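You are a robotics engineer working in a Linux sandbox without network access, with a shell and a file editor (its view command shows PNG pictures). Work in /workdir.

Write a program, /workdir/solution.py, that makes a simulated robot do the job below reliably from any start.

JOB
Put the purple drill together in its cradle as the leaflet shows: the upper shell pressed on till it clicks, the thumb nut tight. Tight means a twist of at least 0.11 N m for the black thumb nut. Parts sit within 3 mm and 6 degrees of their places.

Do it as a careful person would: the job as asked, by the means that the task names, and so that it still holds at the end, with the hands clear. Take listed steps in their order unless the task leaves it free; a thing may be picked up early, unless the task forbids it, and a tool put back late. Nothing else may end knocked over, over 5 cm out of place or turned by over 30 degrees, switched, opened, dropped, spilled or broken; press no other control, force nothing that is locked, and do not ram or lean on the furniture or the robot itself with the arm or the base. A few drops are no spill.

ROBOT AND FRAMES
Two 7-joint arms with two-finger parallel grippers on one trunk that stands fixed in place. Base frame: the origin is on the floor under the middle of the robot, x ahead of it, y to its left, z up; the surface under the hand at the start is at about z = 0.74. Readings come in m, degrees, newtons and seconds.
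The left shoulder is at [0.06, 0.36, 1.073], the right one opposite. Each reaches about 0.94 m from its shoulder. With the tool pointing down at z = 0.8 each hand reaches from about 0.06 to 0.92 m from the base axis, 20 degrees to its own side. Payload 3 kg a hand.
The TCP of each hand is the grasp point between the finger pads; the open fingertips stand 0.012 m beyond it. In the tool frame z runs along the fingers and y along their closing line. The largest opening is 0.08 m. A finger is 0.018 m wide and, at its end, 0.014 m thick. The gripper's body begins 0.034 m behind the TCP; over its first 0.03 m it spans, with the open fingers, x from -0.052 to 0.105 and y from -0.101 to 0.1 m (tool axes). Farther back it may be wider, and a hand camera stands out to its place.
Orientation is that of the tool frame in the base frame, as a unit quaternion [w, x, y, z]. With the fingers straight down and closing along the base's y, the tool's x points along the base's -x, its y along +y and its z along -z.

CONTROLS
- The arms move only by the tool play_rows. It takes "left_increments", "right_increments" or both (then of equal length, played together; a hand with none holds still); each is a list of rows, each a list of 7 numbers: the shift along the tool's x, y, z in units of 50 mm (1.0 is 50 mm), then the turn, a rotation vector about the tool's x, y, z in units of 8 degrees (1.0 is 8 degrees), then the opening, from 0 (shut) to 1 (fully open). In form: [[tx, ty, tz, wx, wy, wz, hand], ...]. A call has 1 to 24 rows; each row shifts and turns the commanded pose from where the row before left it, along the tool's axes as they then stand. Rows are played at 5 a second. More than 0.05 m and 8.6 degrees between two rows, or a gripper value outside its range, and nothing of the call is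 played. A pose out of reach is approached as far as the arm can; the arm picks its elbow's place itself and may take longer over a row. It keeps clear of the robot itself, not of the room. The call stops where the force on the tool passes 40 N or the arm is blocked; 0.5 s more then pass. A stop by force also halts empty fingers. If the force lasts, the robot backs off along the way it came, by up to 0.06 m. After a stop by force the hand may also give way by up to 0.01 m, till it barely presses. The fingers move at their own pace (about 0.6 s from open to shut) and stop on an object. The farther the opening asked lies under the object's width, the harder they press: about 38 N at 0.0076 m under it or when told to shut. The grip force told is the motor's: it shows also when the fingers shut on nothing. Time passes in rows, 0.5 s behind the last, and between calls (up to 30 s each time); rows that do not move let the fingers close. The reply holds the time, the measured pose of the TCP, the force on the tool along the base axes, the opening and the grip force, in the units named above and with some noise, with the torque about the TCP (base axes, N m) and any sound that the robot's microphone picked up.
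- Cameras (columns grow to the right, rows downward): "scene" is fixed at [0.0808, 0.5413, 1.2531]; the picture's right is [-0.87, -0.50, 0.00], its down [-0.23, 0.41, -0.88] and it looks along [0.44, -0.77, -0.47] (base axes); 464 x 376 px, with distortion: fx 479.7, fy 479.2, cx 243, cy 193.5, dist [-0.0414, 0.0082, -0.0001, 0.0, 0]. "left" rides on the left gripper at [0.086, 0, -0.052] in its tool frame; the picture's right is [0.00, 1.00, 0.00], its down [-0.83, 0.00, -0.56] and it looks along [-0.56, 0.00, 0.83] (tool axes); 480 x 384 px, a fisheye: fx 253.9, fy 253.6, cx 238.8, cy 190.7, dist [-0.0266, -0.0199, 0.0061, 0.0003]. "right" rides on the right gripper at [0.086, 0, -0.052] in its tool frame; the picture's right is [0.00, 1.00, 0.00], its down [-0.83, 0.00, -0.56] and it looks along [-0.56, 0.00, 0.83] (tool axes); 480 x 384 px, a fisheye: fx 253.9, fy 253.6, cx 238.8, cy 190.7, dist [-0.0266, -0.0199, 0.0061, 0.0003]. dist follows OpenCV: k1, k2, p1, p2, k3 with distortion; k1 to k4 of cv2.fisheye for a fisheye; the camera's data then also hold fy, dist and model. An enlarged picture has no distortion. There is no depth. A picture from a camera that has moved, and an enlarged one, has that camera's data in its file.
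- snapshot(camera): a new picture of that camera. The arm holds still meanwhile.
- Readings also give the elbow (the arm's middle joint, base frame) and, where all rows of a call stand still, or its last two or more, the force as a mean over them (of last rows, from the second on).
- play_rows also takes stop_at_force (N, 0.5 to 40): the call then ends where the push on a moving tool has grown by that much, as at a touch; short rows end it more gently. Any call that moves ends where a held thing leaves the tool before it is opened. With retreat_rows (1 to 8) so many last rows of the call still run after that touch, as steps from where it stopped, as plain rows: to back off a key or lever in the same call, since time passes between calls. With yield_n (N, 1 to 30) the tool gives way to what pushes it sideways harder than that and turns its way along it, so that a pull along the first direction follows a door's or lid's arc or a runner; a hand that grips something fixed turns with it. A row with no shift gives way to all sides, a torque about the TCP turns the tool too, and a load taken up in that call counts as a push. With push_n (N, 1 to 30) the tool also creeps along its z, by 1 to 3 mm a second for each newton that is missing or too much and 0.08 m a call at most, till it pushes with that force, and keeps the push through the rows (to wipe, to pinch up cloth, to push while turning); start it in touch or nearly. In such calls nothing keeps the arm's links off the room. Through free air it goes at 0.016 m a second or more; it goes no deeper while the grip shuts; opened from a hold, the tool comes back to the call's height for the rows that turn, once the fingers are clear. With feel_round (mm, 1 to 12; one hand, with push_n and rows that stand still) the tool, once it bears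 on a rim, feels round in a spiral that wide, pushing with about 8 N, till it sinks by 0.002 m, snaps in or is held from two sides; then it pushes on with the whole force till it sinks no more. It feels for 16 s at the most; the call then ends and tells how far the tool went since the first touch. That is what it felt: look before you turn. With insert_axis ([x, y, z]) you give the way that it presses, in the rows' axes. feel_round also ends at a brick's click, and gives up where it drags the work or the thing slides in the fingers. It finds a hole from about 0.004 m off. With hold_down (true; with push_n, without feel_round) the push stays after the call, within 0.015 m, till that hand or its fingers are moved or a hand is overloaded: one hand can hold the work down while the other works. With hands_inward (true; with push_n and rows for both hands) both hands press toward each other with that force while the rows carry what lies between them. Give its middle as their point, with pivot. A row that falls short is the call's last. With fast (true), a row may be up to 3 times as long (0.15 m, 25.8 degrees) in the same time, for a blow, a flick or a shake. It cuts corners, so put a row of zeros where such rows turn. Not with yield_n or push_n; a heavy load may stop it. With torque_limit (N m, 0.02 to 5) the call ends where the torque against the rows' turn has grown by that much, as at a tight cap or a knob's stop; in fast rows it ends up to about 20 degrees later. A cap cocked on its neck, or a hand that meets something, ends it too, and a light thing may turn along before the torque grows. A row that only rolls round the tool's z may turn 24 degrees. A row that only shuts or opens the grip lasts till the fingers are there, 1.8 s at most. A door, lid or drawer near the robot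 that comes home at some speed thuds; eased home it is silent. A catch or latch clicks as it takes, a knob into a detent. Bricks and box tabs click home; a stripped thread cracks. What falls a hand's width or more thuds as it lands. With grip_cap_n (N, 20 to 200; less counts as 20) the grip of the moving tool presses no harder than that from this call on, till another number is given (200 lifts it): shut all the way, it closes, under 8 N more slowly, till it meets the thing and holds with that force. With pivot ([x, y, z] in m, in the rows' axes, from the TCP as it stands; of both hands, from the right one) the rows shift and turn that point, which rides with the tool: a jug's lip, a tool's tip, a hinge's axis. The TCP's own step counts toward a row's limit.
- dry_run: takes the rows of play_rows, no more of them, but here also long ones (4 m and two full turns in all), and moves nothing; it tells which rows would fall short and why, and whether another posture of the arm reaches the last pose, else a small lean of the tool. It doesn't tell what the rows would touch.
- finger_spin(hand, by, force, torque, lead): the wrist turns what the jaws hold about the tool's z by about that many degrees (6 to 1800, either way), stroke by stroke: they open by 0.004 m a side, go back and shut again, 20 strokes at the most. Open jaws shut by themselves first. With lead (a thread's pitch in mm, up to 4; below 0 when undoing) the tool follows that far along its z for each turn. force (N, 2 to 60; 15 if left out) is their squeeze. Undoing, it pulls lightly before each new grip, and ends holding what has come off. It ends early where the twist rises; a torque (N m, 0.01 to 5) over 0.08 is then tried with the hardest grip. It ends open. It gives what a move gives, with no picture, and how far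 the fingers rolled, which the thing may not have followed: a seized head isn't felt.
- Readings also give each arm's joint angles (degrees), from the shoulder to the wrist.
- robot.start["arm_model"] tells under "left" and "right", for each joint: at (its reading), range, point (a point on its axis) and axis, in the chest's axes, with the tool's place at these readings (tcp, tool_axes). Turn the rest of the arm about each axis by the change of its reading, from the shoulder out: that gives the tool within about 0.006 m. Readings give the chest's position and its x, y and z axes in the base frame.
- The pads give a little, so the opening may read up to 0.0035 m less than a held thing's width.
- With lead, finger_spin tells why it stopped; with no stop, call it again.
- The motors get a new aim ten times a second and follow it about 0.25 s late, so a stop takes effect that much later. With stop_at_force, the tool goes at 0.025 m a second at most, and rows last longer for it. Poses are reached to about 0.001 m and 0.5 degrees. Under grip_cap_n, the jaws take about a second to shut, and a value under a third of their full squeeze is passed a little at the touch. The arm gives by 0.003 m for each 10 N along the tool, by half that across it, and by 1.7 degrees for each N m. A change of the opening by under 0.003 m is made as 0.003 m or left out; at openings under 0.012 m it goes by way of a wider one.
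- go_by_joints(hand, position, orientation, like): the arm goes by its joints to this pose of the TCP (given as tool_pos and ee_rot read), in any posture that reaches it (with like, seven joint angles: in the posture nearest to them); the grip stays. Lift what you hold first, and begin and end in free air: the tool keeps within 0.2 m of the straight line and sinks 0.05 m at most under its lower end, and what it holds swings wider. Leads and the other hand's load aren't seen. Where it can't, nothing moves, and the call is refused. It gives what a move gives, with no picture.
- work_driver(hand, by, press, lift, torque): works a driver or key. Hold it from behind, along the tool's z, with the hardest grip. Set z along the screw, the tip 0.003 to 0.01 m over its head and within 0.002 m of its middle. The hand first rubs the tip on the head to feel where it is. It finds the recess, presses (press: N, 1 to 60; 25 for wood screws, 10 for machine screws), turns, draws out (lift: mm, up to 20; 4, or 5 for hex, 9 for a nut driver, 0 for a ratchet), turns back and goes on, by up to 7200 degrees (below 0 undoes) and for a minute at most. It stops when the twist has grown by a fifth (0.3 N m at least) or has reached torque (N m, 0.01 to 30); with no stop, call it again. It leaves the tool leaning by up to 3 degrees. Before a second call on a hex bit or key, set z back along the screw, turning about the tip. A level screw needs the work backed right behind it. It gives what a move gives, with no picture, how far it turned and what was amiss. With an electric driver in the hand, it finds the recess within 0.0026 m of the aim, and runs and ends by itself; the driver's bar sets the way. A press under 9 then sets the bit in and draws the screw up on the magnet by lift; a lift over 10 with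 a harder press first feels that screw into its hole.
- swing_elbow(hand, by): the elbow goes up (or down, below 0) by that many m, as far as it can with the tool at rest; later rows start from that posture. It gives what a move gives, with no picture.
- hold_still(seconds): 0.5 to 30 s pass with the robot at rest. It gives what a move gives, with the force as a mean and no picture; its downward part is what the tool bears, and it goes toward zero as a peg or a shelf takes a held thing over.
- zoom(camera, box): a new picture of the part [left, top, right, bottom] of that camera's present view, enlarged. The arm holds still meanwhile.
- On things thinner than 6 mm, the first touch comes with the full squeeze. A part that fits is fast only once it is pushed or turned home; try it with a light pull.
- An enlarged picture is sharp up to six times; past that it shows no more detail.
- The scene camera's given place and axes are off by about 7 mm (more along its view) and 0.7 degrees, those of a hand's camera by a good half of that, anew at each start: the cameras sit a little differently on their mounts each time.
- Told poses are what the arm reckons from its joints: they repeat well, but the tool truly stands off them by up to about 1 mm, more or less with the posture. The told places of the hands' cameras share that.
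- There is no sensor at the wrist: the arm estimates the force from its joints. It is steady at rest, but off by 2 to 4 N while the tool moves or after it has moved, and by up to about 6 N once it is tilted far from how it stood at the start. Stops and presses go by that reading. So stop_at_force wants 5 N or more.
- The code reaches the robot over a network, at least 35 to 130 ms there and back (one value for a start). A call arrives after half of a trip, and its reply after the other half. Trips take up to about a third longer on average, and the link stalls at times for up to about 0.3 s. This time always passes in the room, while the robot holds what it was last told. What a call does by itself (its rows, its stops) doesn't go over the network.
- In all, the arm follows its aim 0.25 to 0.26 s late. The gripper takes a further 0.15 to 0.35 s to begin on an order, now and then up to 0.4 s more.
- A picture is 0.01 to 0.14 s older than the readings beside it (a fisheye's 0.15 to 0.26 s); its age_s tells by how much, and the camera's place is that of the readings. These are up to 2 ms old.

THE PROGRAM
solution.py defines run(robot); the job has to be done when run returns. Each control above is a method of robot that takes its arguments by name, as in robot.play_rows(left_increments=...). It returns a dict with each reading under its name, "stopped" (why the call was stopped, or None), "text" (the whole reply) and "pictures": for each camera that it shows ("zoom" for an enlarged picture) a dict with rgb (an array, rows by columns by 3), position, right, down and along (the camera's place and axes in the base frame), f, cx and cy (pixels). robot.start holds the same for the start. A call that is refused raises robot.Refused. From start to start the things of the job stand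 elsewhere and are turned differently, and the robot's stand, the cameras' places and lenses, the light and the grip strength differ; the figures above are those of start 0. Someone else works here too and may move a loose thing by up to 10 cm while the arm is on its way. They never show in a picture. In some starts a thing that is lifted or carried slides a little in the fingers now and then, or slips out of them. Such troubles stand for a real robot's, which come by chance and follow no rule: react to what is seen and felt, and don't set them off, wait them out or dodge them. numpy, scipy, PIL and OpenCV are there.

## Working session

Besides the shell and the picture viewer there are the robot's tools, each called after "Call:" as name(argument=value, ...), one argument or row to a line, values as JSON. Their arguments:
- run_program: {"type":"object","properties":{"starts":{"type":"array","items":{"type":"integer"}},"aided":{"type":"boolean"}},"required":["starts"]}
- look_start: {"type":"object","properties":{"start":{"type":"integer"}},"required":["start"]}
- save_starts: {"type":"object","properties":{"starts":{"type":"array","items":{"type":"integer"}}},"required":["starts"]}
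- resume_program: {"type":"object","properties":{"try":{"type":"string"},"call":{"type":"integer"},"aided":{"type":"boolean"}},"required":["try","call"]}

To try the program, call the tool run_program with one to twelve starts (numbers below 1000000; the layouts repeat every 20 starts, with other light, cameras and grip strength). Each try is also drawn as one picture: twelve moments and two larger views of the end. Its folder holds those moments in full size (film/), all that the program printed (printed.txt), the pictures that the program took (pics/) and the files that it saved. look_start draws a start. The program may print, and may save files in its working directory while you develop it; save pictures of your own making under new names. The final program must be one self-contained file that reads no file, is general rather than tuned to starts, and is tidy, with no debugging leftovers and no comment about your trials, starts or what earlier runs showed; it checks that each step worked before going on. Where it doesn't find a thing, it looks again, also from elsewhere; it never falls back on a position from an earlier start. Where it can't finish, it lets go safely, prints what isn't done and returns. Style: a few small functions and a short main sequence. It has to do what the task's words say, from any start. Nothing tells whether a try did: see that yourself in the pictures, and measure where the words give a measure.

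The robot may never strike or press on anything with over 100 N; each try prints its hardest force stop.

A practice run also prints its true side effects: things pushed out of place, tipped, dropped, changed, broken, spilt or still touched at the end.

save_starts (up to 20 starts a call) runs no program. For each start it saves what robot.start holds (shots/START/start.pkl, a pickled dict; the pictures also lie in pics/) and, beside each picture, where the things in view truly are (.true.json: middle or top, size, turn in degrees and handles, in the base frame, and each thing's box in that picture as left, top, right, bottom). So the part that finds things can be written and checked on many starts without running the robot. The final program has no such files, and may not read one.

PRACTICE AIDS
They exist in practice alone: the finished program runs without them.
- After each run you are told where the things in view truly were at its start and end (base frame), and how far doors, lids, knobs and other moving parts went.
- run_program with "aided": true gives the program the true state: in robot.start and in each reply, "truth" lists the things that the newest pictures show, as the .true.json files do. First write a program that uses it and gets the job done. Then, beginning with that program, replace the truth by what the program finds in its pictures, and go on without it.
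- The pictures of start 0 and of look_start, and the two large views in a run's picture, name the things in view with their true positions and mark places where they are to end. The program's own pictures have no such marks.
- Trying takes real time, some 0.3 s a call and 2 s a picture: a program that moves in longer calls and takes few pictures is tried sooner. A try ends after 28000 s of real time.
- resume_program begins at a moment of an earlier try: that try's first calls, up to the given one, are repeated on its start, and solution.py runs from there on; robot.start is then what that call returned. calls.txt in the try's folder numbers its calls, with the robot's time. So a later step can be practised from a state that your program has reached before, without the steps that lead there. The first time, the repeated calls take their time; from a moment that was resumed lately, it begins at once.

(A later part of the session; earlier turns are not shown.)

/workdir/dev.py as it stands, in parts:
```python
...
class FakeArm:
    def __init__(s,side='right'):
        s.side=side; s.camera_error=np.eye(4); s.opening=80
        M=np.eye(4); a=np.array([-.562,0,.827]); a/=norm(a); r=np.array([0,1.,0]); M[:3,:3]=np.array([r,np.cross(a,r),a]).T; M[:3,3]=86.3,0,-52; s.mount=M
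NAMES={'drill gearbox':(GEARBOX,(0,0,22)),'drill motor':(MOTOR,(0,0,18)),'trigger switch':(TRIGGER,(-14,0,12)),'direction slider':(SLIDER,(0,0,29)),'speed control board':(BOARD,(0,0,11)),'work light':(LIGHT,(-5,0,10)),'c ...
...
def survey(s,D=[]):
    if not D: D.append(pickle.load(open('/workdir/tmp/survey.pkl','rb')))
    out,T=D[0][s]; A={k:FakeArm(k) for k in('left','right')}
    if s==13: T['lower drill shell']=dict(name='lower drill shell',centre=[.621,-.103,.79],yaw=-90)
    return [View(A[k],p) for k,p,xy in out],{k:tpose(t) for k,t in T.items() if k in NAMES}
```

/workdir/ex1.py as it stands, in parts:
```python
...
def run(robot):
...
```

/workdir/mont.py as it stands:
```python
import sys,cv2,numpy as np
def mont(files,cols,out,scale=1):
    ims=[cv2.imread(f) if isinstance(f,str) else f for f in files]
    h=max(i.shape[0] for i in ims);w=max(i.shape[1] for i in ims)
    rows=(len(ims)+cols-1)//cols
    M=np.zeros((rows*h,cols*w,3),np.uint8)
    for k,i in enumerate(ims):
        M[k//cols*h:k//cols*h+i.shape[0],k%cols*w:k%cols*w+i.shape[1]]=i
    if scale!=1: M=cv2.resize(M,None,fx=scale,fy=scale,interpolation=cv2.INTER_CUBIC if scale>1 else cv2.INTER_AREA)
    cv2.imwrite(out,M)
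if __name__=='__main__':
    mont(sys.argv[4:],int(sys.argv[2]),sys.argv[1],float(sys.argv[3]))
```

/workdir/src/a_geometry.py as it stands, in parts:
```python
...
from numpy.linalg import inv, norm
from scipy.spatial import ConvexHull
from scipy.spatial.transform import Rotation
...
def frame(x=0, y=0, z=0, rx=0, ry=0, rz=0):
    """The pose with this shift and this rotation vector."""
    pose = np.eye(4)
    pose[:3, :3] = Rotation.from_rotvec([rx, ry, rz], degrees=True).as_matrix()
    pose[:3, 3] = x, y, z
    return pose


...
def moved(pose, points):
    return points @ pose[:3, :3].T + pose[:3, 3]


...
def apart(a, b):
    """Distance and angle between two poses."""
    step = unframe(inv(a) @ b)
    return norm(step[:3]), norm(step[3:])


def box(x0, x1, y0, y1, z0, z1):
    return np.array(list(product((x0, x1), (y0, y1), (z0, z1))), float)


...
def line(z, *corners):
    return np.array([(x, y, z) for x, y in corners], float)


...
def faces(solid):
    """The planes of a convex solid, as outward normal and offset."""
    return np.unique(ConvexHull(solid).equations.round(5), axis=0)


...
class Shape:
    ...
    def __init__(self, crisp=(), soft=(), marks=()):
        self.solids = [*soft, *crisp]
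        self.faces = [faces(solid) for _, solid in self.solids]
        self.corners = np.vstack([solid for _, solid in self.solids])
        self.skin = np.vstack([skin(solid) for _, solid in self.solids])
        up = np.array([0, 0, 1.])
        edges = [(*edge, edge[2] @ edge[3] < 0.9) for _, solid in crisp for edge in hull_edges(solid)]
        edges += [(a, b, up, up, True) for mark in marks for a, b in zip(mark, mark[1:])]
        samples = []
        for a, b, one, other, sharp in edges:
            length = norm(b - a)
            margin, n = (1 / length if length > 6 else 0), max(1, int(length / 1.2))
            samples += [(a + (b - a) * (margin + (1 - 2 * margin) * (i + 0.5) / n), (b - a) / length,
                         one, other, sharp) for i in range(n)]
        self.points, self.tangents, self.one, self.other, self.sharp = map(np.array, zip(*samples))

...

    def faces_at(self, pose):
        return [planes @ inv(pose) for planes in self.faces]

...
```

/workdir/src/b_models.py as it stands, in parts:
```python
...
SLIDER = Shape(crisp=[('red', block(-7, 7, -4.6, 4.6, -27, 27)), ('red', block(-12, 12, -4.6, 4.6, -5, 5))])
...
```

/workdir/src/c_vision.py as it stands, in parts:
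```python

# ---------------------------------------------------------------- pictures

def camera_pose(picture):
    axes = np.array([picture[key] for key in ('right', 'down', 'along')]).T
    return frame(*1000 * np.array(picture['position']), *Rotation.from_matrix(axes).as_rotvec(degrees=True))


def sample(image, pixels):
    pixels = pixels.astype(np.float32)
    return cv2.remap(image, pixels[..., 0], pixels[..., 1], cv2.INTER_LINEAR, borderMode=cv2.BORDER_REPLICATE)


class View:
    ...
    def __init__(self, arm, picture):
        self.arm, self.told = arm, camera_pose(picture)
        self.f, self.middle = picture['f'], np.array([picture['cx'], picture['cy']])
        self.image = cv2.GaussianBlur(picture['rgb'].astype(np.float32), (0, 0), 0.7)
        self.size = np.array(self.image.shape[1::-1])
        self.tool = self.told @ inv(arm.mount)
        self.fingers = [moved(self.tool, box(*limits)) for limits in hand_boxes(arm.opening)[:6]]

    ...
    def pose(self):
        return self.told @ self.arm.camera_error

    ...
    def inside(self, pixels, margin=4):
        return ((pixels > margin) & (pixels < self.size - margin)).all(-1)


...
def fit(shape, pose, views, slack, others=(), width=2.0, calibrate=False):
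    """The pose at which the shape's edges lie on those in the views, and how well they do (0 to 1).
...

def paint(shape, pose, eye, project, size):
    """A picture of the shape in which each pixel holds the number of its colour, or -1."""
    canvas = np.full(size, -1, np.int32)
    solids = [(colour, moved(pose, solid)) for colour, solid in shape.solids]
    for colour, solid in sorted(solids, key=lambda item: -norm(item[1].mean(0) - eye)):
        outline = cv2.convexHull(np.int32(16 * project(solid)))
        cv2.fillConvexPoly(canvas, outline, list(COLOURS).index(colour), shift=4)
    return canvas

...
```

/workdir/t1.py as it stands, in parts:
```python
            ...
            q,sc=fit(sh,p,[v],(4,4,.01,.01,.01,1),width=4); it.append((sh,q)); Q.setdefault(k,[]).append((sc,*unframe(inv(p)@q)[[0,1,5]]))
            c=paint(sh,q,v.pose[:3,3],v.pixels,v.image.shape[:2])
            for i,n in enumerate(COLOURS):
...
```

View /workdir/tmp/a.png

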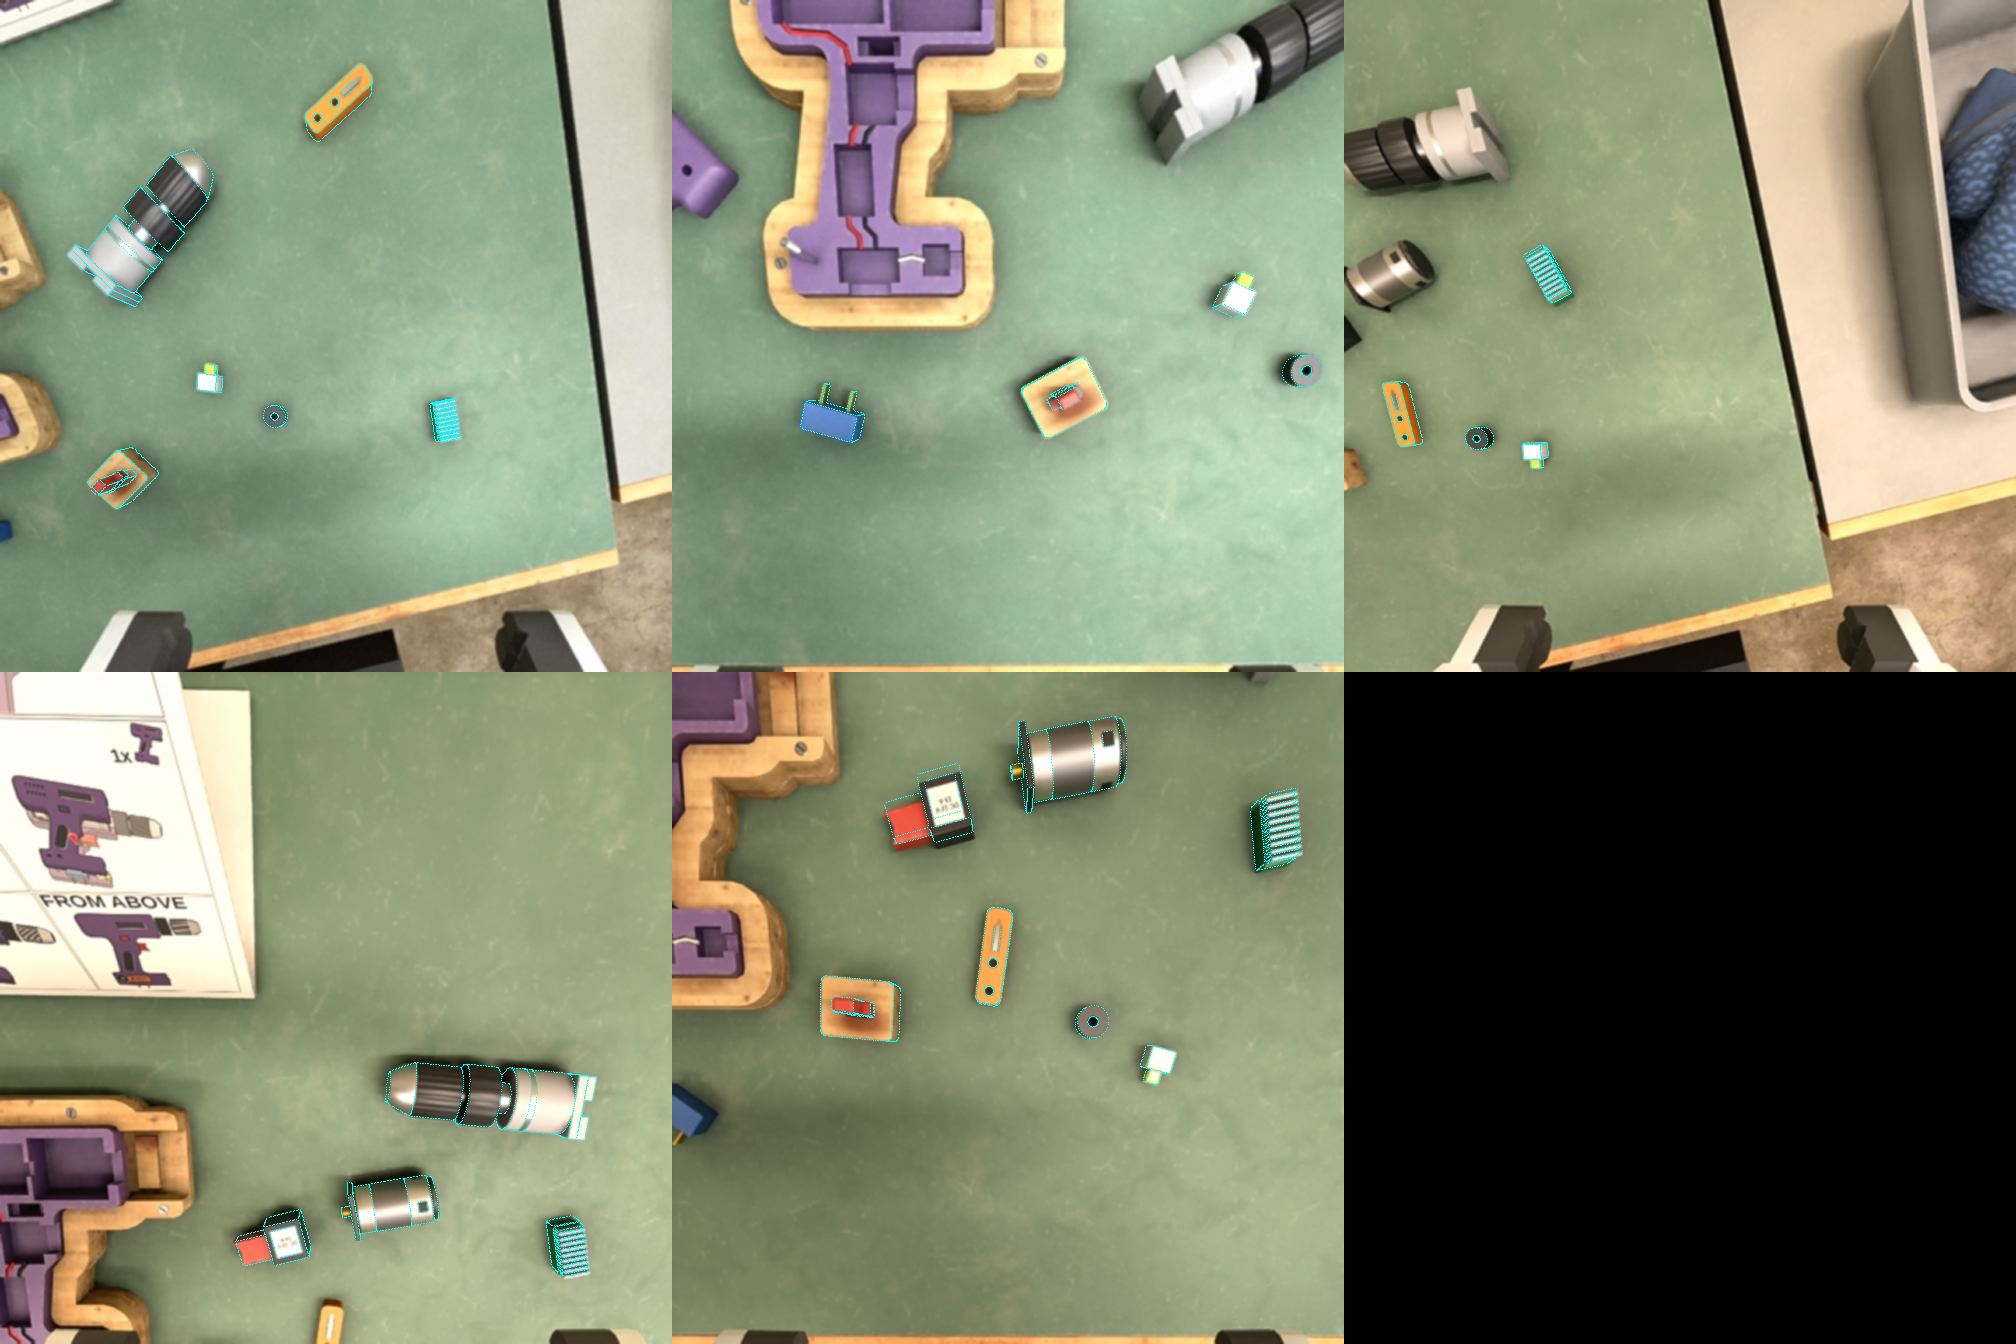

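```bash
cd /workdir && sed -i 's/^            c=paint(sh,q/            if sc<(.42 if "slider" in k or "nut" in k else .52): continue\n            c=paint(sh,q/' t1.py && python3 t1.py >/dev/null && cat > t2.py <<'EOF'
import pickle,numpy as np,cv2
from mont import mont
S=pickle.load(open('tmp/S.pkl','rb'))
col=dict(mat=(0,160,0),grey=(160,160,160),black=(0,0,0),red=(0,0,255),blue=(255,0,0),yellow=(0,220,220),orange=(0,120,255),green=(120,255,0),purple=(200,0,160),wood=(60,100,140))
A=np.full((800,800,3),255,np.uint8);B=A.copy()
for c,L in S.items():
    X=np.vstack([x for k,x in L]); F=np.c_[X[:,0]-X[:,1],X[:,2]-X[:,1],X.mean(1)]
    print(c,len(F),np.percentile(F,[10,50,90],axis=0).T.round(2).tolist())
    for f in F[np.random.randint(len(F),size=1500)]:
        cv2.circle(A,(int(200+f[0]*300),int(400-f[1]*300)),1,col[c],-1); cv2.circle(B,(int(200+f[0]*300),int(300-f[2]*220)),1,col[c],-1)
for I in (A,B):
    for k in range(-1,4): cv2.line(I,(200+150*k,0),(200+150*k,800),(200,200,200))
for k in range(-2,3): cv2.line(A,(0,400+150*k),(800,400+150*k),(200,200,200)); cv2.line(B,(0,300+110*k),(800,300+110*k),(200,200,200))
mont([A,B],2,'tmp/a.png')
EOF
python3 t2.py
```

```text
mat 6820 [[-0.01, 0.02, 0.05], [-0.03, 0.01, 0.05], [-0.49, -0.11, 0.1]]
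grey 10020 [[0.11, 0.18, 0.21], [0.05, 0.15, 0.19], [-0.3, 0.36, 0.64]]
black 6960 [[0.03, 0.18, 0.22], [-0.05, 0.11, 0.16], [-1.41, -0.66, -0.06]]
red 3540 [[0.59, 0.88, 1.12], [-0.23, 0.03, 0.11], [-0.84, -0.15, 0.19]]
blue 2340 [[-0.29, -0.12, -0.01], [0.39, 0.5, 0.59], [-0.76, 0.05, 0.3]]
yellow 5760 [[0.16, 0.25, 0.36], [-0.91, -0.47, -0.08], [-0.87, 0.01, 0.4]]
orange 2160 [[0.36, 0.52, 0.69], [-0.64, -0.35, -0.08], [-0.55, 0.09, 0.33]]
green 2220 [[-0.59, -0.16, 0.05], [-0.4, -0.15, 0.06], [-1.2, -0.65, -0.13]]
purple 2160 [[0.26, 0.33, 0.41], [0.32, 0.44, 0.54], [-0.53, 0.06, 0.36]]
wood 2760 [[0.31, 0.39, 0.87], [-0.28, -0.18, -0.1], [-0.69, 0.09, 0.38]]
```

View /workdir/tmp/a.png

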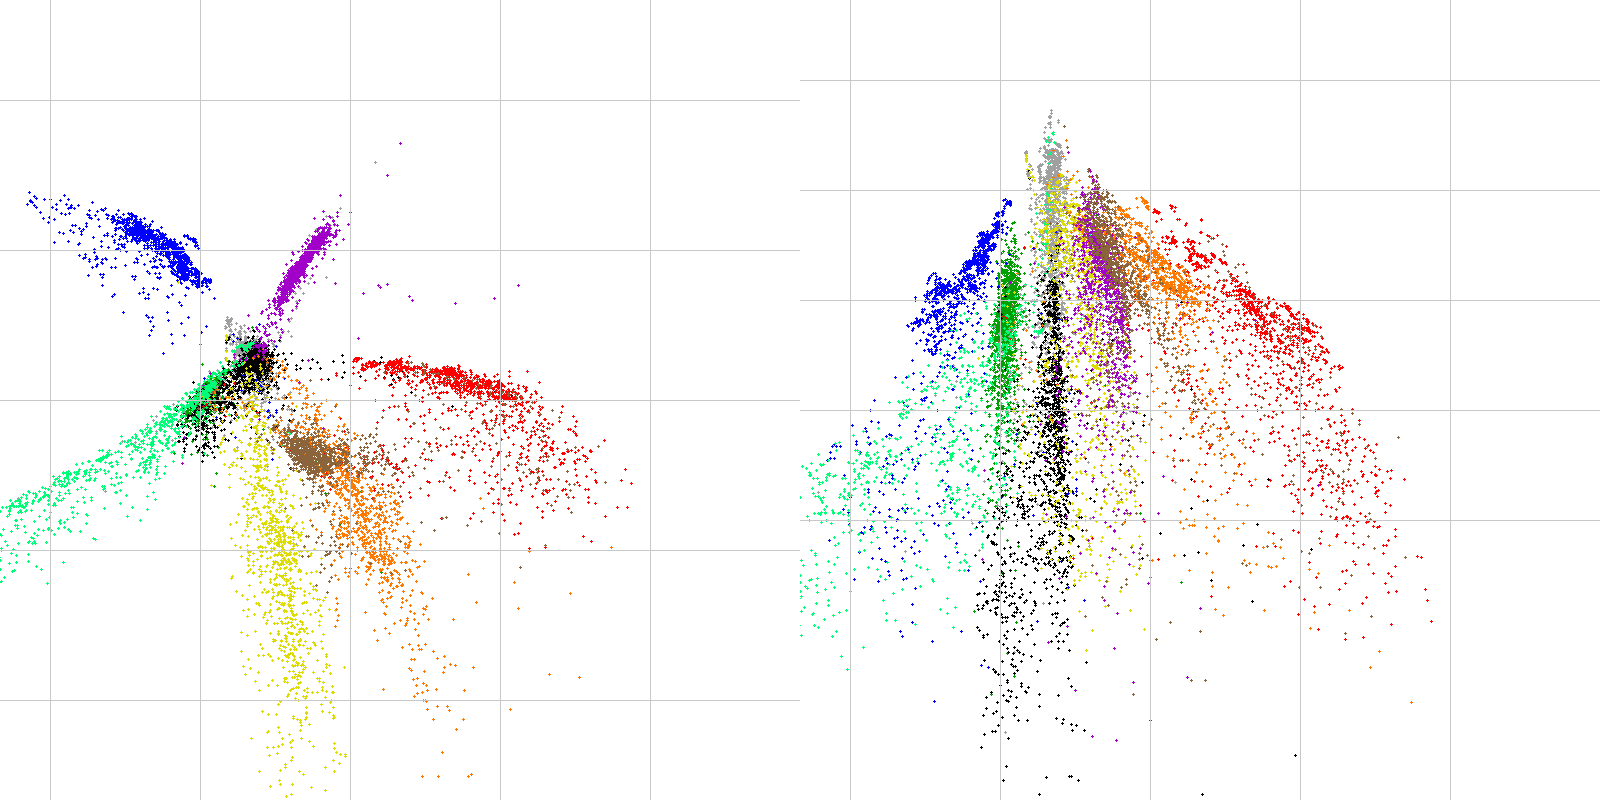

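```bash
cd /workdir && python3 - <<'EOF'
s=open('src/c_vision.py').read()
s=s[:s.index('def paint(')]
s=s.replace("""# ---------------------------------------------------------------- pictures
""","""# ---------------------------------------------------------------- pictures

# Each colour is a stretch in log(red / green), log(blue / green), counted from the mat's colour.
COLOURS = {'mat': ((0, 0), (0.02, 0.01), 0.05), 'green': ((-0.15, -0.13), (-0.9, -0.5), 0.08),
           'grey': ((0.19, 0.16), (0.13, 0.1), 0.05), 'black': ((0.2, 0.14), (0.13, 0.07), 0.05),
           'red': ((0.62, 0.1), (1.35, -0.1), 0.14), 'blue': ((-0.02, 0.42), (-0.5, 0.6), 0.11),
           'yellow': ((0.2, -0.18), (0.35, -1.5), 0.08), 'orange': ((0.43, -0.17), (0.75, -0.8), 0.09),
           'purple': ((0.28, 0.33), (0.45, 0.6), 0.06), 'wood': ((0.33, -0.14), (0.6, -0.27), 0.08)}
CELL = 1.5
""")
s+='''def colour_maps(image, mat):
    """For each colour, how well each pixel matches it (0 to 1)."""
    level = np.log(image + 8) - mat
    tint, light = level[..., ::2] - level[..., 1:2], level.mean(-1)
    maps = {}
    for name, (a, b, spread) in COLOURS.items():
        a, way = np.float32(a), np.float32(np.subtract(b, a))
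        off = tint - a - np.clip((tint - a) @ way / (way @ way), 0, 1)[..., None] * way
        maps[name] = np.exp(-0.5 * (off ** 2).sum(-1) / (spread * np.clip(0.5 - light, 1, 2)) ** 2)
    maps['mat'] *= np.clip(3 * light + 3.7, 0, 1)
    maps['grey'] *= np.clip(1.5 * light + 1, 0.2, 1)
    maps['black'] *= np.clip(0.7 - 2 * light, 0.1, 1)
    return maps


class Chart:
    """The colours of a view, laid out on a level grid a little over the table."""

    def __init__(self, view, table):
        self.view, self.eye, self.height = view, view.pose[:3, 3], table + 12
        rays = np.c_[(box(0, view.size[0], 0, view.size[1], 0, 0)[:, :2] - view.middle) / view.f, np.ones(8)]
        rays = rays @ view.pose[:3, :3].T
        rim = self.eye[:2] + rays[:, :2] / np.maximum(-rays[:, 2:], 0.7) * (self.eye[2] - self.height)
        self.origin = rim.min(0)
        self.size = tuple(np.int32(np.ptp(rim, axis=0) / CELL)[::-1])
        pixels = view.pixels(self.places(np.dstack(np.indices(self.size)[::-1])))
        self.seen = view.inside(pixels, 1) & ~self.cover(view.fingers)
        self.colours = colour_maps(sample(view.image, pixels), view.mat)

    def places(self, cells):
        return np.insert(self.origin + CELL * cells, 2, self.height, axis=-1)

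    def cells(self, points):
        stretch = (self.eye[2] - self.height) / np.maximum(self.eye[2] - points[..., 2:], 5)
        return (self.eye[:2] + (points - self.eye)[..., :2] * stretch - self.origin) / CELL

    def cover(self, solids):
        """Where these solids stand in the view."""
        canvas = np.zeros(self.size, np.uint8)
        for solid in solids:
            cv2.fillConvexPoly(canvas, cv2.convexHull(np.int32(self.cells(solid).round())), 1)
        return canvas > 0

    def stencil(self, shape, pose):
        """Where each colour of the shape would show, and the mat around it; also the corner cell of that."""
        outlines = [(norm(solid.mean(0) - self.eye), colour, self.cells(solid))
                    for colour, solid in shape.solids_at(pose)]
        cells = np.vstack([outline for _, _, outline in outlines])
        corner = np.int32(cells.min(0)) - 4
        canvas = np.zeros(np.int32(cells.max(0) - corner + 6)[::-1], np.uint8)
        for _, colour, outline in sorted(outlines, key=lambda item: -item[0]):
            cv2.fillConvexPoly(canvas, cv2.convexHull(np.int32((outline - corner).round())),
                               1 + shape.colours.index(colour))
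        masks = {colour: canvas == k for k, colour in enumerate(shape.colours, 1) if (canvas == k).any()}
        masks['mat'] = (cv2.dilate(canvas, np.ones((7, 7))) > 0) & (canvas == 0)
        return masks, corner

    def evidence(self, shape, others):
        """The colour maps for this shape, undecided where other things hide the view."""
        open_view = self.seen & ~self.cover(others)
        maps = {colour: np.where(open_view, self.colours[colour], 0.25) for colour in shape.colours}
        around = self.colours['mat'] if 'wood' in maps else np.maximum(self.colours['mat'], self.colours['wood'])
        maps['mat'] = np.where(open_view, around, 0.6)
        return {colour: np.float32(image) for colour, image in maps.items()}

    def match(self, shape, pose, maps, reach):
        """How well the colours fit at best within reach of the pose, and where."""
        masks, corner = self.stencil(shape, pose)
        size, reach = np.array(masks['mat'].shape[::-1]), int(reach / CELL)
        total = weights = 0
        for colour, mask in masks.items():
            patch = cv2.warpAffine(maps[colour], np.c_[np.eye(2), reach - corner], tuple(size + 2 * reach),
                                   borderValue=0.6 if colour == 'mat' else 0.25)
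            weight = np.sqrt(mask.sum())
            total += weight * np.log(0.1 + cv2.matchTemplate(patch, np.float32(mask / mask.sum()), cv2.TM_CCORR))
            weights += weight
        _, best, _, cell = cv2.minMaxLoc(total)
        return np.exp(best / weights) - 0.1, frame(*CELL * (np.array(cell) - reach)) @ pose

    def seeds(self, shape, rest, maps):
        """The places that have about the right amount of each of the shape's colours."""
        masks, _ = self.stencil(shape, frame(*self.eye[:2]) @ rest)
        area = {colour: mask.sum() for colour, mask in masks.items() if colour != 'mat'}
        radius = 0.45 * np.sqrt(sum(area.values()))
        clear = self.seen * 1.0
        heap = {colour: cv2.GaussianBlur(np.float32(clear * (maps[colour] > 0.4)), (0, 0), radius)
                * 2 * np.pi * radius ** 2 / area[colour] for colour in area}
        merit = np.prod([(heap[colour] + 0.01) ** (area[colour] ** 0.5) for colour in area], axis=0)
        return merit
'''
open('src/c_vision.py','w').write(s)
EOF
```

```text
(no output)
```

```bash
cd /workdir && python3 - <<'EOF'
s=open('src/c_vision.py').read()
s=s[:s.index('    def match(')].replace('CELL = 1.5','CELL = 2').replace('np.ones((7, 7))','np.ones((5, 5))')
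s+='''    def match(self, shape, pose, maps, reach):
        """How well the colours fit, for each shift of the pose by up to reach cells."""
        masks, corner = self.stencil(shape, pose)
        size = np.add(masks['mat'].shape[::-1], 2 * reach)
        total = weights = 0
        for colour, mask in masks.items():
            patch = cv2.warpAffine(maps[colour], np.c_[np.eye(2), reach - corner], tuple(size),
                                   flags=cv2.INTER_NEAREST, borderValue=0.6 if colour == 'mat' else 0.25)
            weight = np.sqrt(mask.sum())
            total += weight * np.log(0.1 + cv2.matchTemplate(patch, np.float32(mask / mask.sum()), cv2.TM_CCORR))
            weights += weight
        return np.exp(total / weights) - 0.1

    def candidates(self, shape, rest, others):
        """The likeliest poses of the shape when it lies as rest does, each with the merit of its colours."""
        maps = self.evidence(shape, others)
        middle, reach = self.origin + CELL * np.array(self.size[::-1]) / 2, max(self.size) // 2
        rough = np.max([self.match(shape, frame(*middle, rz=yaw) @ rest, maps, reach)
                        for yaw in range(0, 360, 24)], axis=0)
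        for _ in range(3):
            _, best, _, cell = cv2.minMaxLoc(rough)
            if best < 0.42:
                return
            cv2.circle(rough, cell, int(0.5 * shape.length / CELL), 0, -1)
            spot, found = middle + CELL * (np.array(cell) - reach), []
            for yaw in range(0, 360, 8):
                _, merit, _, shift = cv2.minMaxLoc(self.match(shape, frame(*spot, rz=yaw) @ rest, maps, 7))
                found.append((merit, frame(*spot + CELL * (np.array(shift) - 7), rz=yaw) @ rest))
            merits = np.array([merit for merit, _ in found])
            peaks = (merits == maximum_filter(merits, 7, mode='wrap')) & (merits > max(0.45, 0.85 * merits.max()))
            yield from (found[k] for k in np.flatnonzero(peaks)[:6])


def search(shape, rests, charts, others):
    """The best match for the shape in these charts: its merit (0 to 1) and its pose."""
    blockers = [faces(solid) for solid in others]
    best = 0, None
    for chart, rest in product(charts, rests):
        for colours, pose in chart.candidates(shape, rest, others):
            pose, edges = fit(shape, pose, [chart.view], ON_TABLE, blockers, width=2.5)
            best = max(best, (colours * edges, pose), key=lambda match: match[0])
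    return best
'''
s=s.replace("CELL = 2\n","CELL = 2\nON_TABLE = (4, 4, 0.2, 0.1, 0.1, 5)\n")
s=s.replace("""        self.fingers = [""","""        level = np.log(self.image[::6, ::6] + 8).reshape(-1, 3)
        self.mat = np.median(level, axis=0) if arm.mat is None else arm.mat
        alike = np.ptp(level - self.mat, axis=1) < 0.08
        if alike.mean() > 0.1:
            self.mat = arm.mat = np.median(level[alike], axis=0)
        self.fingers = [""")
open('src/c_vision.py','w').write(s)
s=open('src/a_geometry.py').read()
s=s.replace("from scipy.spatial import ConvexHull","from scipy.ndimage import maximum_filter\nfrom scipy.spatial import ConvexHull")
s=s.replace("""        self.skin =""","""        self.colours = list(dict(self.solids))
        self.length = np.ptp(self.corners, axis=0).max()
        self.skin =""")
s=s.replace("""    def faces_at(""","""    def solids_at(self, pose):
        return [(colour, moved(pose, solid)) for colour, solid in self.solids]

    def faces_at(""")
open('src/a_geometry.py','w').write(s)
EOF
sed -i 's/s.opening=80/s.opening=80; s.mat=None/' dev.py
cat > t3.py <<'EOF'
from dev import *
import sys
ORDER=['lower drill shell','upper drill shell','drill gearbox','drill motor','trigger switch','direction slider','contact block','speed control board','bit holder','work light','black thumb nut']
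for s in map(int,sys.argv[1:]):
    t0=time.time(); V,T=survey(s); C=[Chart(v,740) for v in V]; others=[]; o=f'{s:2d} '
    for k in ORDER:
        sh,off=NAMES[k]; R=[]
        for c in C:
            for col,p in c.candidates(sh,frame(z=740+off[2]),others):
                q,e=fit(sh,p,[c.view],ON_TABLE,[faces(x) for x in others],width=2.5)
                d,a=apart(q,T[k])
                if 'nut' in k: a=0
                if 'board' in k or 'slider' in k: a=min(a,180-a)
                R.append((col*e,col,e,d<10 and a<8,q,d,a))
        g=max([r for r in R if r[3]],default=(0,0,0),key=lambda r:r[0]); b=max([r for r in R if not r[3]],default=(0,0,0,0,0,0,0),key=lambda r:r[0])
        o+=f'|{k.split()[-1][:4]} {g[1]*100:.0f}*{g[2]*100:.0f}'+(f' x{b[1]*100:.0f}*{b[2]*100:.0f}@{b[5]:.0f},{b[6]:.0f}' if b[0]>.7*g[0] else '')+('!!' if b[0]>=g[0] else '')
        others+=[x for _,x in sh.solids_at(g[4] if g[0] else T[k])]
    print(o,f'{time.time()-t0:.0f}s',flush=True)
EOF
export OMP_NUM_THREADS=1 OPENBLAS_NUM_THREADS=1; (python3 t3.py 0 1 2 3 4 > tmp/o1 2>&1 &) ; python3 t3.py 6 9 12 16 19 > tmp/o2 2>&1; sleep 5; cat tmp/o1 tmp/o2
```

```text
 0 |shel 59*80|shel 62*76|gear 70*61|moto 48*75|swit 78*77|slid 74*43|bloc 75*73|boar 0*0 x54*28@158,89!!|hold 0*0 x81*36@555,21!!|ligh 80*87|nut 80*72 44s
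 1 |shel 59*84|shel 61*89|gear 67*63|moto 59*66|swit 77*80|slid 70*50 x64*40@8,13|bloc 72*77|boar 82*78|hold 0*0 x80*36@256,155!!|ligh 69*91|nut 79*78 44s
 2 |shel 58*91|shel 75*64|gear 63*67|moto 46*66|swit 61*85|slid 70*72 x62*58@1,14|bloc 68*71|boar 58*84|hold 65*88 x54*89@507,81|ligh 0*0 x48*39@484,73!!|nut 80*82 33s
 3 |shel 68*86|shel 69*69|gear 75*60|moto 50*66|swit 71*78|slid 0*0 x65*51@3,9!!|bloc 74*79|boar 72*76|hold 77*76 x66*71@3,180|ligh 74*79|nut 79*75 47s
 4 |shel 67*66|shel 65*83|gear 77*58|moto 53*63|swit 76*72|slid 70*65 x59*60@281,77|bloc 75*77|boar 76*75|hold 68*83 x68*73@8,180|ligh 77*89|nut 82*71 45s
 6 |shel 62*82|shel 75*58|gear 78*51|moto 54*55|swit 74*71|slid 63*50 x46*62@226,25|bloc 69*72|boar 67*84 x53*76@11,0|hold 78*82 x78*64@6,180|ligh 83*78|nut 81*68 54s
 9 |shel 60*62|shel 71*65|gear 67*49|moto 60*64|swit 75*69|slid 71*52 x67*41@7,13|bloc 79*79|boar 75*77|hold 71*58 x71*58@5,180!!|ligh 76*87|nut 78*70 49s
12 |shel 69*58|shel 78*71|gear 83*48|moto 49*55|swit 76*70|slid 66*45 x69*36@508,78|bloc 72*76|boar 83*81 x83*69@5,8|hold 79*76 x79*65@2,180|ligh 77*76|nut 69*49 x48*55@293,0 46s
16 |shel 67*66|shel 74*63|gear 74*46|moto 57*67|swit 71*77|slid 64*63 x64*64@5,8!!|bloc 67*71|boar 75*79|hold 70*83 x74*67@4,179|ligh 83*86|nut 72*60 43s
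19 |shel 65*80|shel 72*83|gear 64*58 x69*51@11,1|moto 57*58|swit 67*78 x78*83@12,0!!|slid 0*0 x65*54@14,2!!|bloc 74*76|boar 75*72 x77*79@12,0!!|hold 77*83 x77*64@9,180|ligh 79*83 x64*72@12,4|nut 80*65 49s
```

```bash
cd /workdir && cat > t4.py <<'EOF'
from dev import *
ims=[]
for s,k in((0,'speed control board'),(0,'bit holder'),(1,'bit holder'),(2,'work light')):
    V,T=survey(s); sh,off=NAMES[k]
    for v in V:
        u=v.pixels(T[k][:3,3])
        if not v.inside(u,15): continue
        c=Chart(v,740); maps=c.evidence(sh,[]); u=u.astype(int); cc=c.cells(T[k][:3,3]).astype(int)
        print(s,k,v.mat.round(2),c.match(sh,T[k],maps,5).max().round(2),[round(x,2) for x,_ in c.candidates(sh,frame(z=740+off[2]),[])])
        g=lambda im,u,r:cv2.resize(cv2.getRectSubPix(im,(2*r,2*r),tuple(map(float,u))),(200,200),interpolation=cv2.INTER_NEAREST)
        ims.append(g(v.image.astype(np.uint8)[:,:,::-1].copy(),u,50))
        L=[cv2.cvtColor(g((m*255).astype(np.uint8),cc,25),8) for m in maps.values()]
        ims+=L+[L[0]*0]*(3-len(L))
mont(ims,8,'tmp/a.png')
import cProfile,pstats
V,T=survey(0); C=[Chart(v,740) for v in V]
cProfile.run("[search(sh,[frame(z=740+off[2])],C,[]) for sh,off in list(NAMES.values())[:6]]",'tmp/prof'); pstats.Stats('tmp/prof').sort_stats('cumtime').print_stats(14)
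EOF
OMP_NUM_THREADS=1 python3 t4.py | cut -c1-150
```

```text
0 speed control board [4.98 5.16 4.97] 0.69 []
0 bit holder [4.98 5.16 4.97] 0.65 [0.81, 0.81, 0.77, 0.78, 0.73, 0.74]
0 bit holder [5.03 5.21 5.02] 0.38 [0.89, 0.89, 0.87, 0.86, 0.84, 0.83]
1 bit holder [4.93 5.12 4.94] 0.74 [0.8, 0.81, 0.78, 0.78, 0.79, 0.8]
1 bit holder [4.8  4.97 4.81] 0.69 [0.76, 0.77, 0.79, 0.78, 0.74, 0.73]
2 work light [5.03 5.12 4.85] 0.51 [0.5, 0.51, 0.45, 0.5, 0.53]
2 work light [4.95 5.02 4.75] 0.38 [0.47, 0.45, 0.45, 0.46, 0.48, 0.48]
Thu Dec 24 22:35:25 2026    tmp/prof

         2575109 function calls in 17.341 seconds

   Ordered by: cumulative time
   List reduced from 201 to 14 due to restriction <14>

   ncalls  tottime  percall  cumtime  percall filename:lineno(function)
        1    0.000    0.000   17.341   17.341 {built-in method builtins.exec}
        1    0.000    0.000   17.341   17.341 <string>:1(<module>)
        6    0.009    0.002   17.340    2.890 /workdir/src/c_vision.py:208(search)
      191    0.135    0.001   12.121    0.063 /workdir/src/c_vision.py:188(candidates)
     5625    1.145    0.000   11.422    0.002 /workdir/src/c_vision.py:175(match)
    16906    7.130    0.000    7.130    0.000 {matchTemplate}
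      143    0.071    0.000    5.209    0.036 /workdir/src/c_vision.py:86(fit)
     1287    0.127    0.000    4.654    0.004 /workdir/src/c_vision.py:65(edge_equations)
     2574    1.281    0.000    2.307    0.001 /workdir/src/a_geometry.py:107(hidden)
     5625    0.362    0.000    1.787    0.000 /workdir/src/c_vision.py:153(stencil)
   140031    1.766    0.000    1.766    0.000 {method 'reduce' of 'numpy.ufunc' objects}
     1287    0.063    0.000    1.717    0.001 /workdir/src/a_geometry.py:151(edges_from)
     1287    0.364    0.000    1.277    0.001 /workdir/src/c_vision.py:52(find_edges)
    16906    0.717    0.000    0.717    0.000 {warpAffine}
```

View /workdir/tmp/a.png

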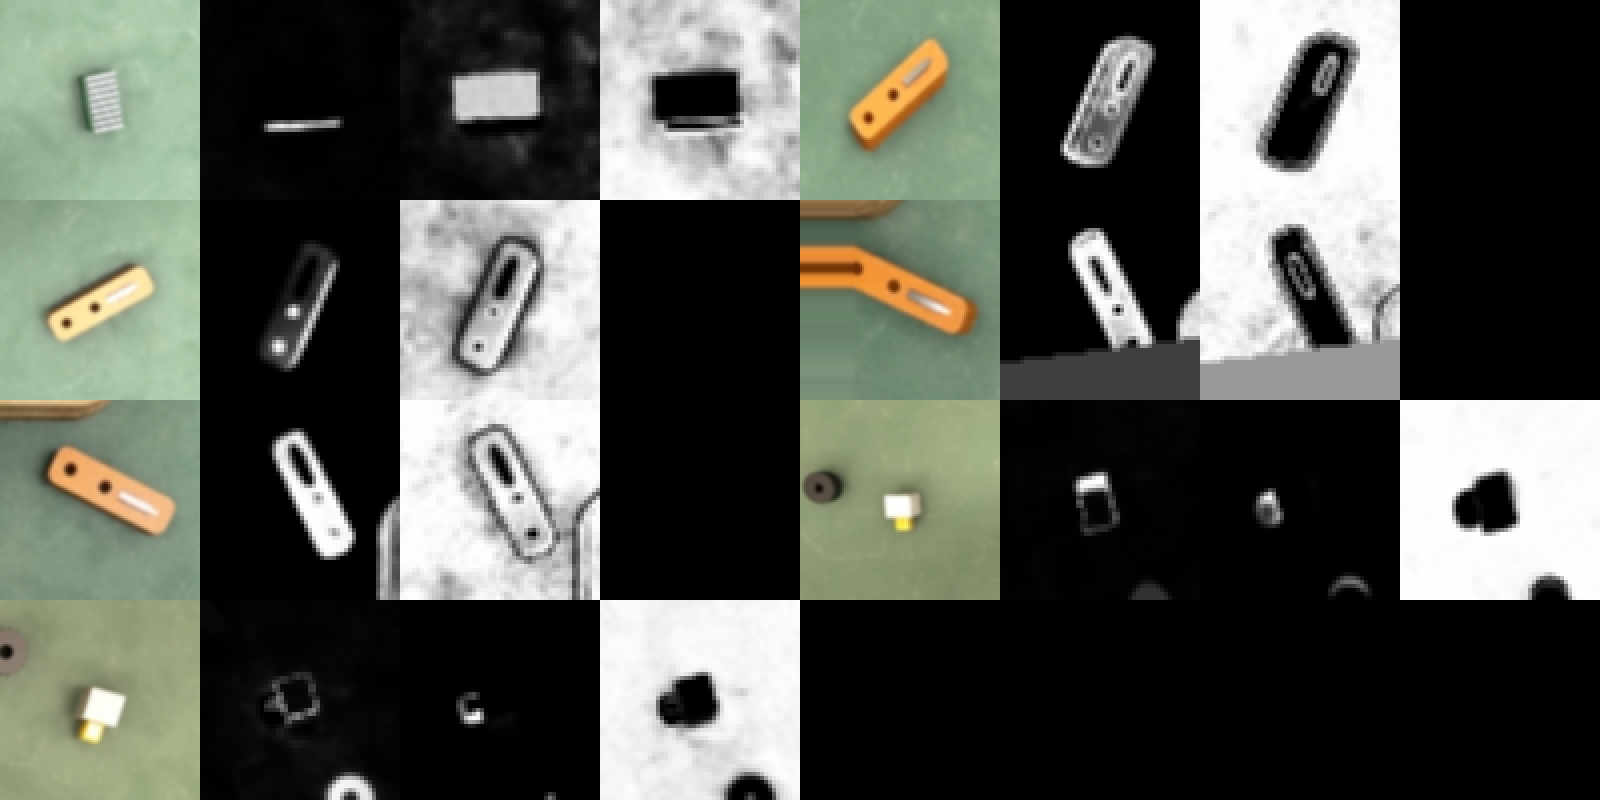

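```bash
cd /workdir && python3 - <<'EOF'
s=open('src/c_vision.py').read()
s=s.replace("'yellow': ((0.2, -0.18), (0.35, -1.5), 0.08), 'orange': ((0.43, -0.17), (0.75, -0.8), 0.09)","'yellow': ((0.18, -0.17), (0.35, -1.5), 0.11), 'orange': ((0.36, -0.15), (0.75, -0.8), 0.11)")
s=s.replace("""    return maps
""","""    maps['grey'] = np.maximum(maps['grey'], (image.min(-1) > 215) & (image.max(-1) > 245))
    maps['green'] = np.max([maps['green'], 0.5 * maps['grey'], 0.5 * maps['black']], axis=0)
    return maps
""",1)
s=s.replace("""        around = self.colours['mat'] if 'wood' in maps else np.maximum(self.colours['mat'], self.colours['wood'])
""","""        around = np.maximum(self.colours['mat'], self.colours['wood'] * (shape is SLIDER))
""")
s=s.replace("range(0, 360, 24)","range(0, 360, 30)").replace("if best < 0.42","if best < 0.38")
open('src/c_vision.py','w').write(s)
EOF
cat > t3.py <<'EOF'
from dev import *
import sys
ORDER=['lower drill shell','upper drill shell','drill gearbox','drill motor','trigger switch','direction slider','contact block','speed control board','bit holder','work light','black thumb nut']
for s in map(int,sys.argv[1:]):
    t0=time.time(); V,T=survey(s); C=[Chart(v,740) for v in V]; others=[]; o=f'{s:2d} '
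    for k in ORDER:
        sh,off=NAMES[k]; R=[]; bl=[faces(x) for x in others]
        cand=sorted([(col,p,c) for c in C for col,p in c.candidates(sh,frame(z=740+off[2]),others)],key=lambda r:-r[0])[:16]
        for col,p,c in cand:
                q,e=fit(sh,p,[c.view],ON_TABLE,bl,width=2.5)
                d,a=apart(q,T[k])
                if 'nut' in k: a=0
                if 'board' in k or 'slider' in k or 'holder' in k: a=min(a,180-a)
                R.append((col*e,col,e,d<16 and a<15,q,d,a))
        g=max([r for r in R if r[3]],default=(0,0,0),key=lambda r:r[0]); b=max([r for r in R if not r[3]],default=(0,0,0,0,0,0,0),key=lambda r:r[0])
        o+=f'|{k.split()[-1][:4]} {g[0]*100:.0f}'+(f' x{b[1]*100:.0f}*{b[2]*100:.0f}@{b[5]:.0f},{b[6]:.0f}' if b[0]>.7*g[0] else '')+('!!' if b[0]>=g[0] else '')
        others+=[x for _,x in sh.solids_at(g[4] if g[0] else T[k])]
    print(o,f'{time.time()-t0:.0f}s',flush=True)
EOF
export OMP_NUM_THREADS=1 OPENBLAS_NUM_THREADS=1; python3 t3.py 0 1 2 3 4 5 6 7 8 9 > tmp/o1 2>&1 & python3 t3.py 10 11 12 13 14 15 16 17 18 19 > tmp/o2 2>&1; wait; cat tmp/o1 tmp/o2
```

```text
 0 |shel 47|shel 47|gear 42|moto 37|swit 60|slid 32|bloc 55|boar 56|hold 63|ligh 74|nut 57 31s
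 1 |shel 50|shel 52|gear 42|moto 39|swit 62|slid 35 x62*40@9,68|bloc 57|boar 65|hold 58|ligh 63|nut 62 30s
 2 |shel 53|shel 47|gear 43|moto 37|swit 60|slid 50|bloc 52|boar 47|hold 70|ligh 63|nut 65 31s
 3 |shel 59|shel 47|gear 46|moto 34|swit 56|slid 33 x70*35@495,72|bloc 59|boar 55|hold 63|ligh 70|nut 58 32s
 4 |shel 45|shel 54|gear 45|moto 34|swit 57|slid 46|bloc 59|boar 57|hold 67|ligh 75|nut 57 30s
 5 |shel 34|shel 53|gear 26|moto 28 x56*36@9,177|swit 43|slid 33 x62*40@7,16|bloc 48|boar 62|hold 59|ligh 68|nut 53 30s
 6 |shel 52|shel 43|gear 40|moto 30 x53*40@546,89|swit 52|slid 31 x60*42@493,14|bloc 53|boar 58|hold 69|ligh 66|nut 54 33s
 7 |shel 50|shel 47|gear 41|moto 36|swit 55|slid 35 x70*41@6,18|bloc 53|boar 54|hold 0 x65*33@178,24!!|ligh 62|nut 48 28s
 8 |shel 47|shel 42|gear 36|moto 32|swit 49|slid 28|bloc 43 x51*60@4,180|boar 58|hold 43|ligh 55|nut 42 33s
 9 |shel 37|shel 46|gear 32|moto 39|swit 50|slid 37|bloc 63|boar 58|hold 25 x65*42@669,8!!|ligh 69|nut 53 31s
10 |shel 49|shel 44|gear 42|moto 37 x49*53@4,180|swit 50|slid 44|bloc 49|boar 65|hold 69|ligh 72|nut 56 32s
11 |shel 49|shel 49|gear 50|moto 38|swit 53|slid 32 x58*46@4,16|bloc 41|boar 68|hold 55|ligh 66|nut 51 32s
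12 |shel 40|shel 55|gear 40|moto 28|swit 53|slid 30 x69*36@508,78|bloc 56|boar 69|hold 58|ligh 59|nut 33 30s
13 |shel 51|shel 47|gear 44|moto 37|swit 47 x48*71@4,91|slid 34|bloc 43|boar 53|hold 56|ligh 62|nut 49 35s
14 |shel 54|shel 59|gear 41|moto 31|swit 53|slid 50|bloc 52|boar 59|hold 61|ligh 67|nut 53 32s
15 |shel 41|shel 57|gear 35|moto 38|swit 60|slid 31 x65*40@10,18|bloc 51|boar 66|hold 66|ligh 67|nut 58 28s
16 |shel 44|shel 47|gear 34|moto 39|swit 55|slid 40|bloc 51|boar 59|hold 57|ligh 72|nut 40 29s
17 |shel 54|shel 64|gear 51|moto 47|swit 66|slid 36 x62*46@1,19|bloc 57|boar 0 x53*33@102,37!!|hold 73|ligh 60|nut 64 29s
18 |shel 52|shel 56|gear 46|moto 38|swit 49|slid 33 x57*45@6,34|bloc 64|boar 51|hold 66|ligh 56|nut 65 29s
19 |shel 51|shel 60|gear 37|moto 34|swit 65|slid 35|bloc 57|boar 61|hold 65|ligh 66|nut 52 31s
```

```bash
cd /workdir && sed -i "s/for s,k in((0,.*$/for s,k in((7,'bit holder'),(9,'bit holder'),(17,'speed control board')):/; /^import cProfile/,\$d" t4.py && OMP_NUM_THREADS=1 python3 t4.py | cut -c1-150
```

```text
7 bit holder [4.69 4.85 4.67] 0.53 [0.56, 0.55, 0.56, 0.56, 0.56, 0.55]
7 bit holder [4.8  4.95 4.77] 0.73 [0.64, 0.63, 0.58, 0.59, 0.58, 0.6, 0.55, 0.55]
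9 bit holder [4.79 4.98 4.8 ] 0.62 [0.61, 0.63, 0.61, 0.6, 0.6, 0.6]
9 bit holder [4.88 5.06 4.89] 0.62 [0.64, 0.65, 0.62, 0.63, 0.58, 0.57, 0.58, 0.57]
17 speed control board [4.83 4.99 4.8 ] 0.61 [0.63, 0.62, 0.62, 0.62, 0.55, 0.57, 0.56, 0.57, 0.53, 0.57, 0.53, 0.53, 0.57]
17 speed control board [4.56 4.74 4.53] 0.6 [0.56, 0.54, 0.55, 0.55, 0.52, 0.47, 0.52, 0.46, 0.53, 0.48, 0.53, 0.48, 0.48]
```

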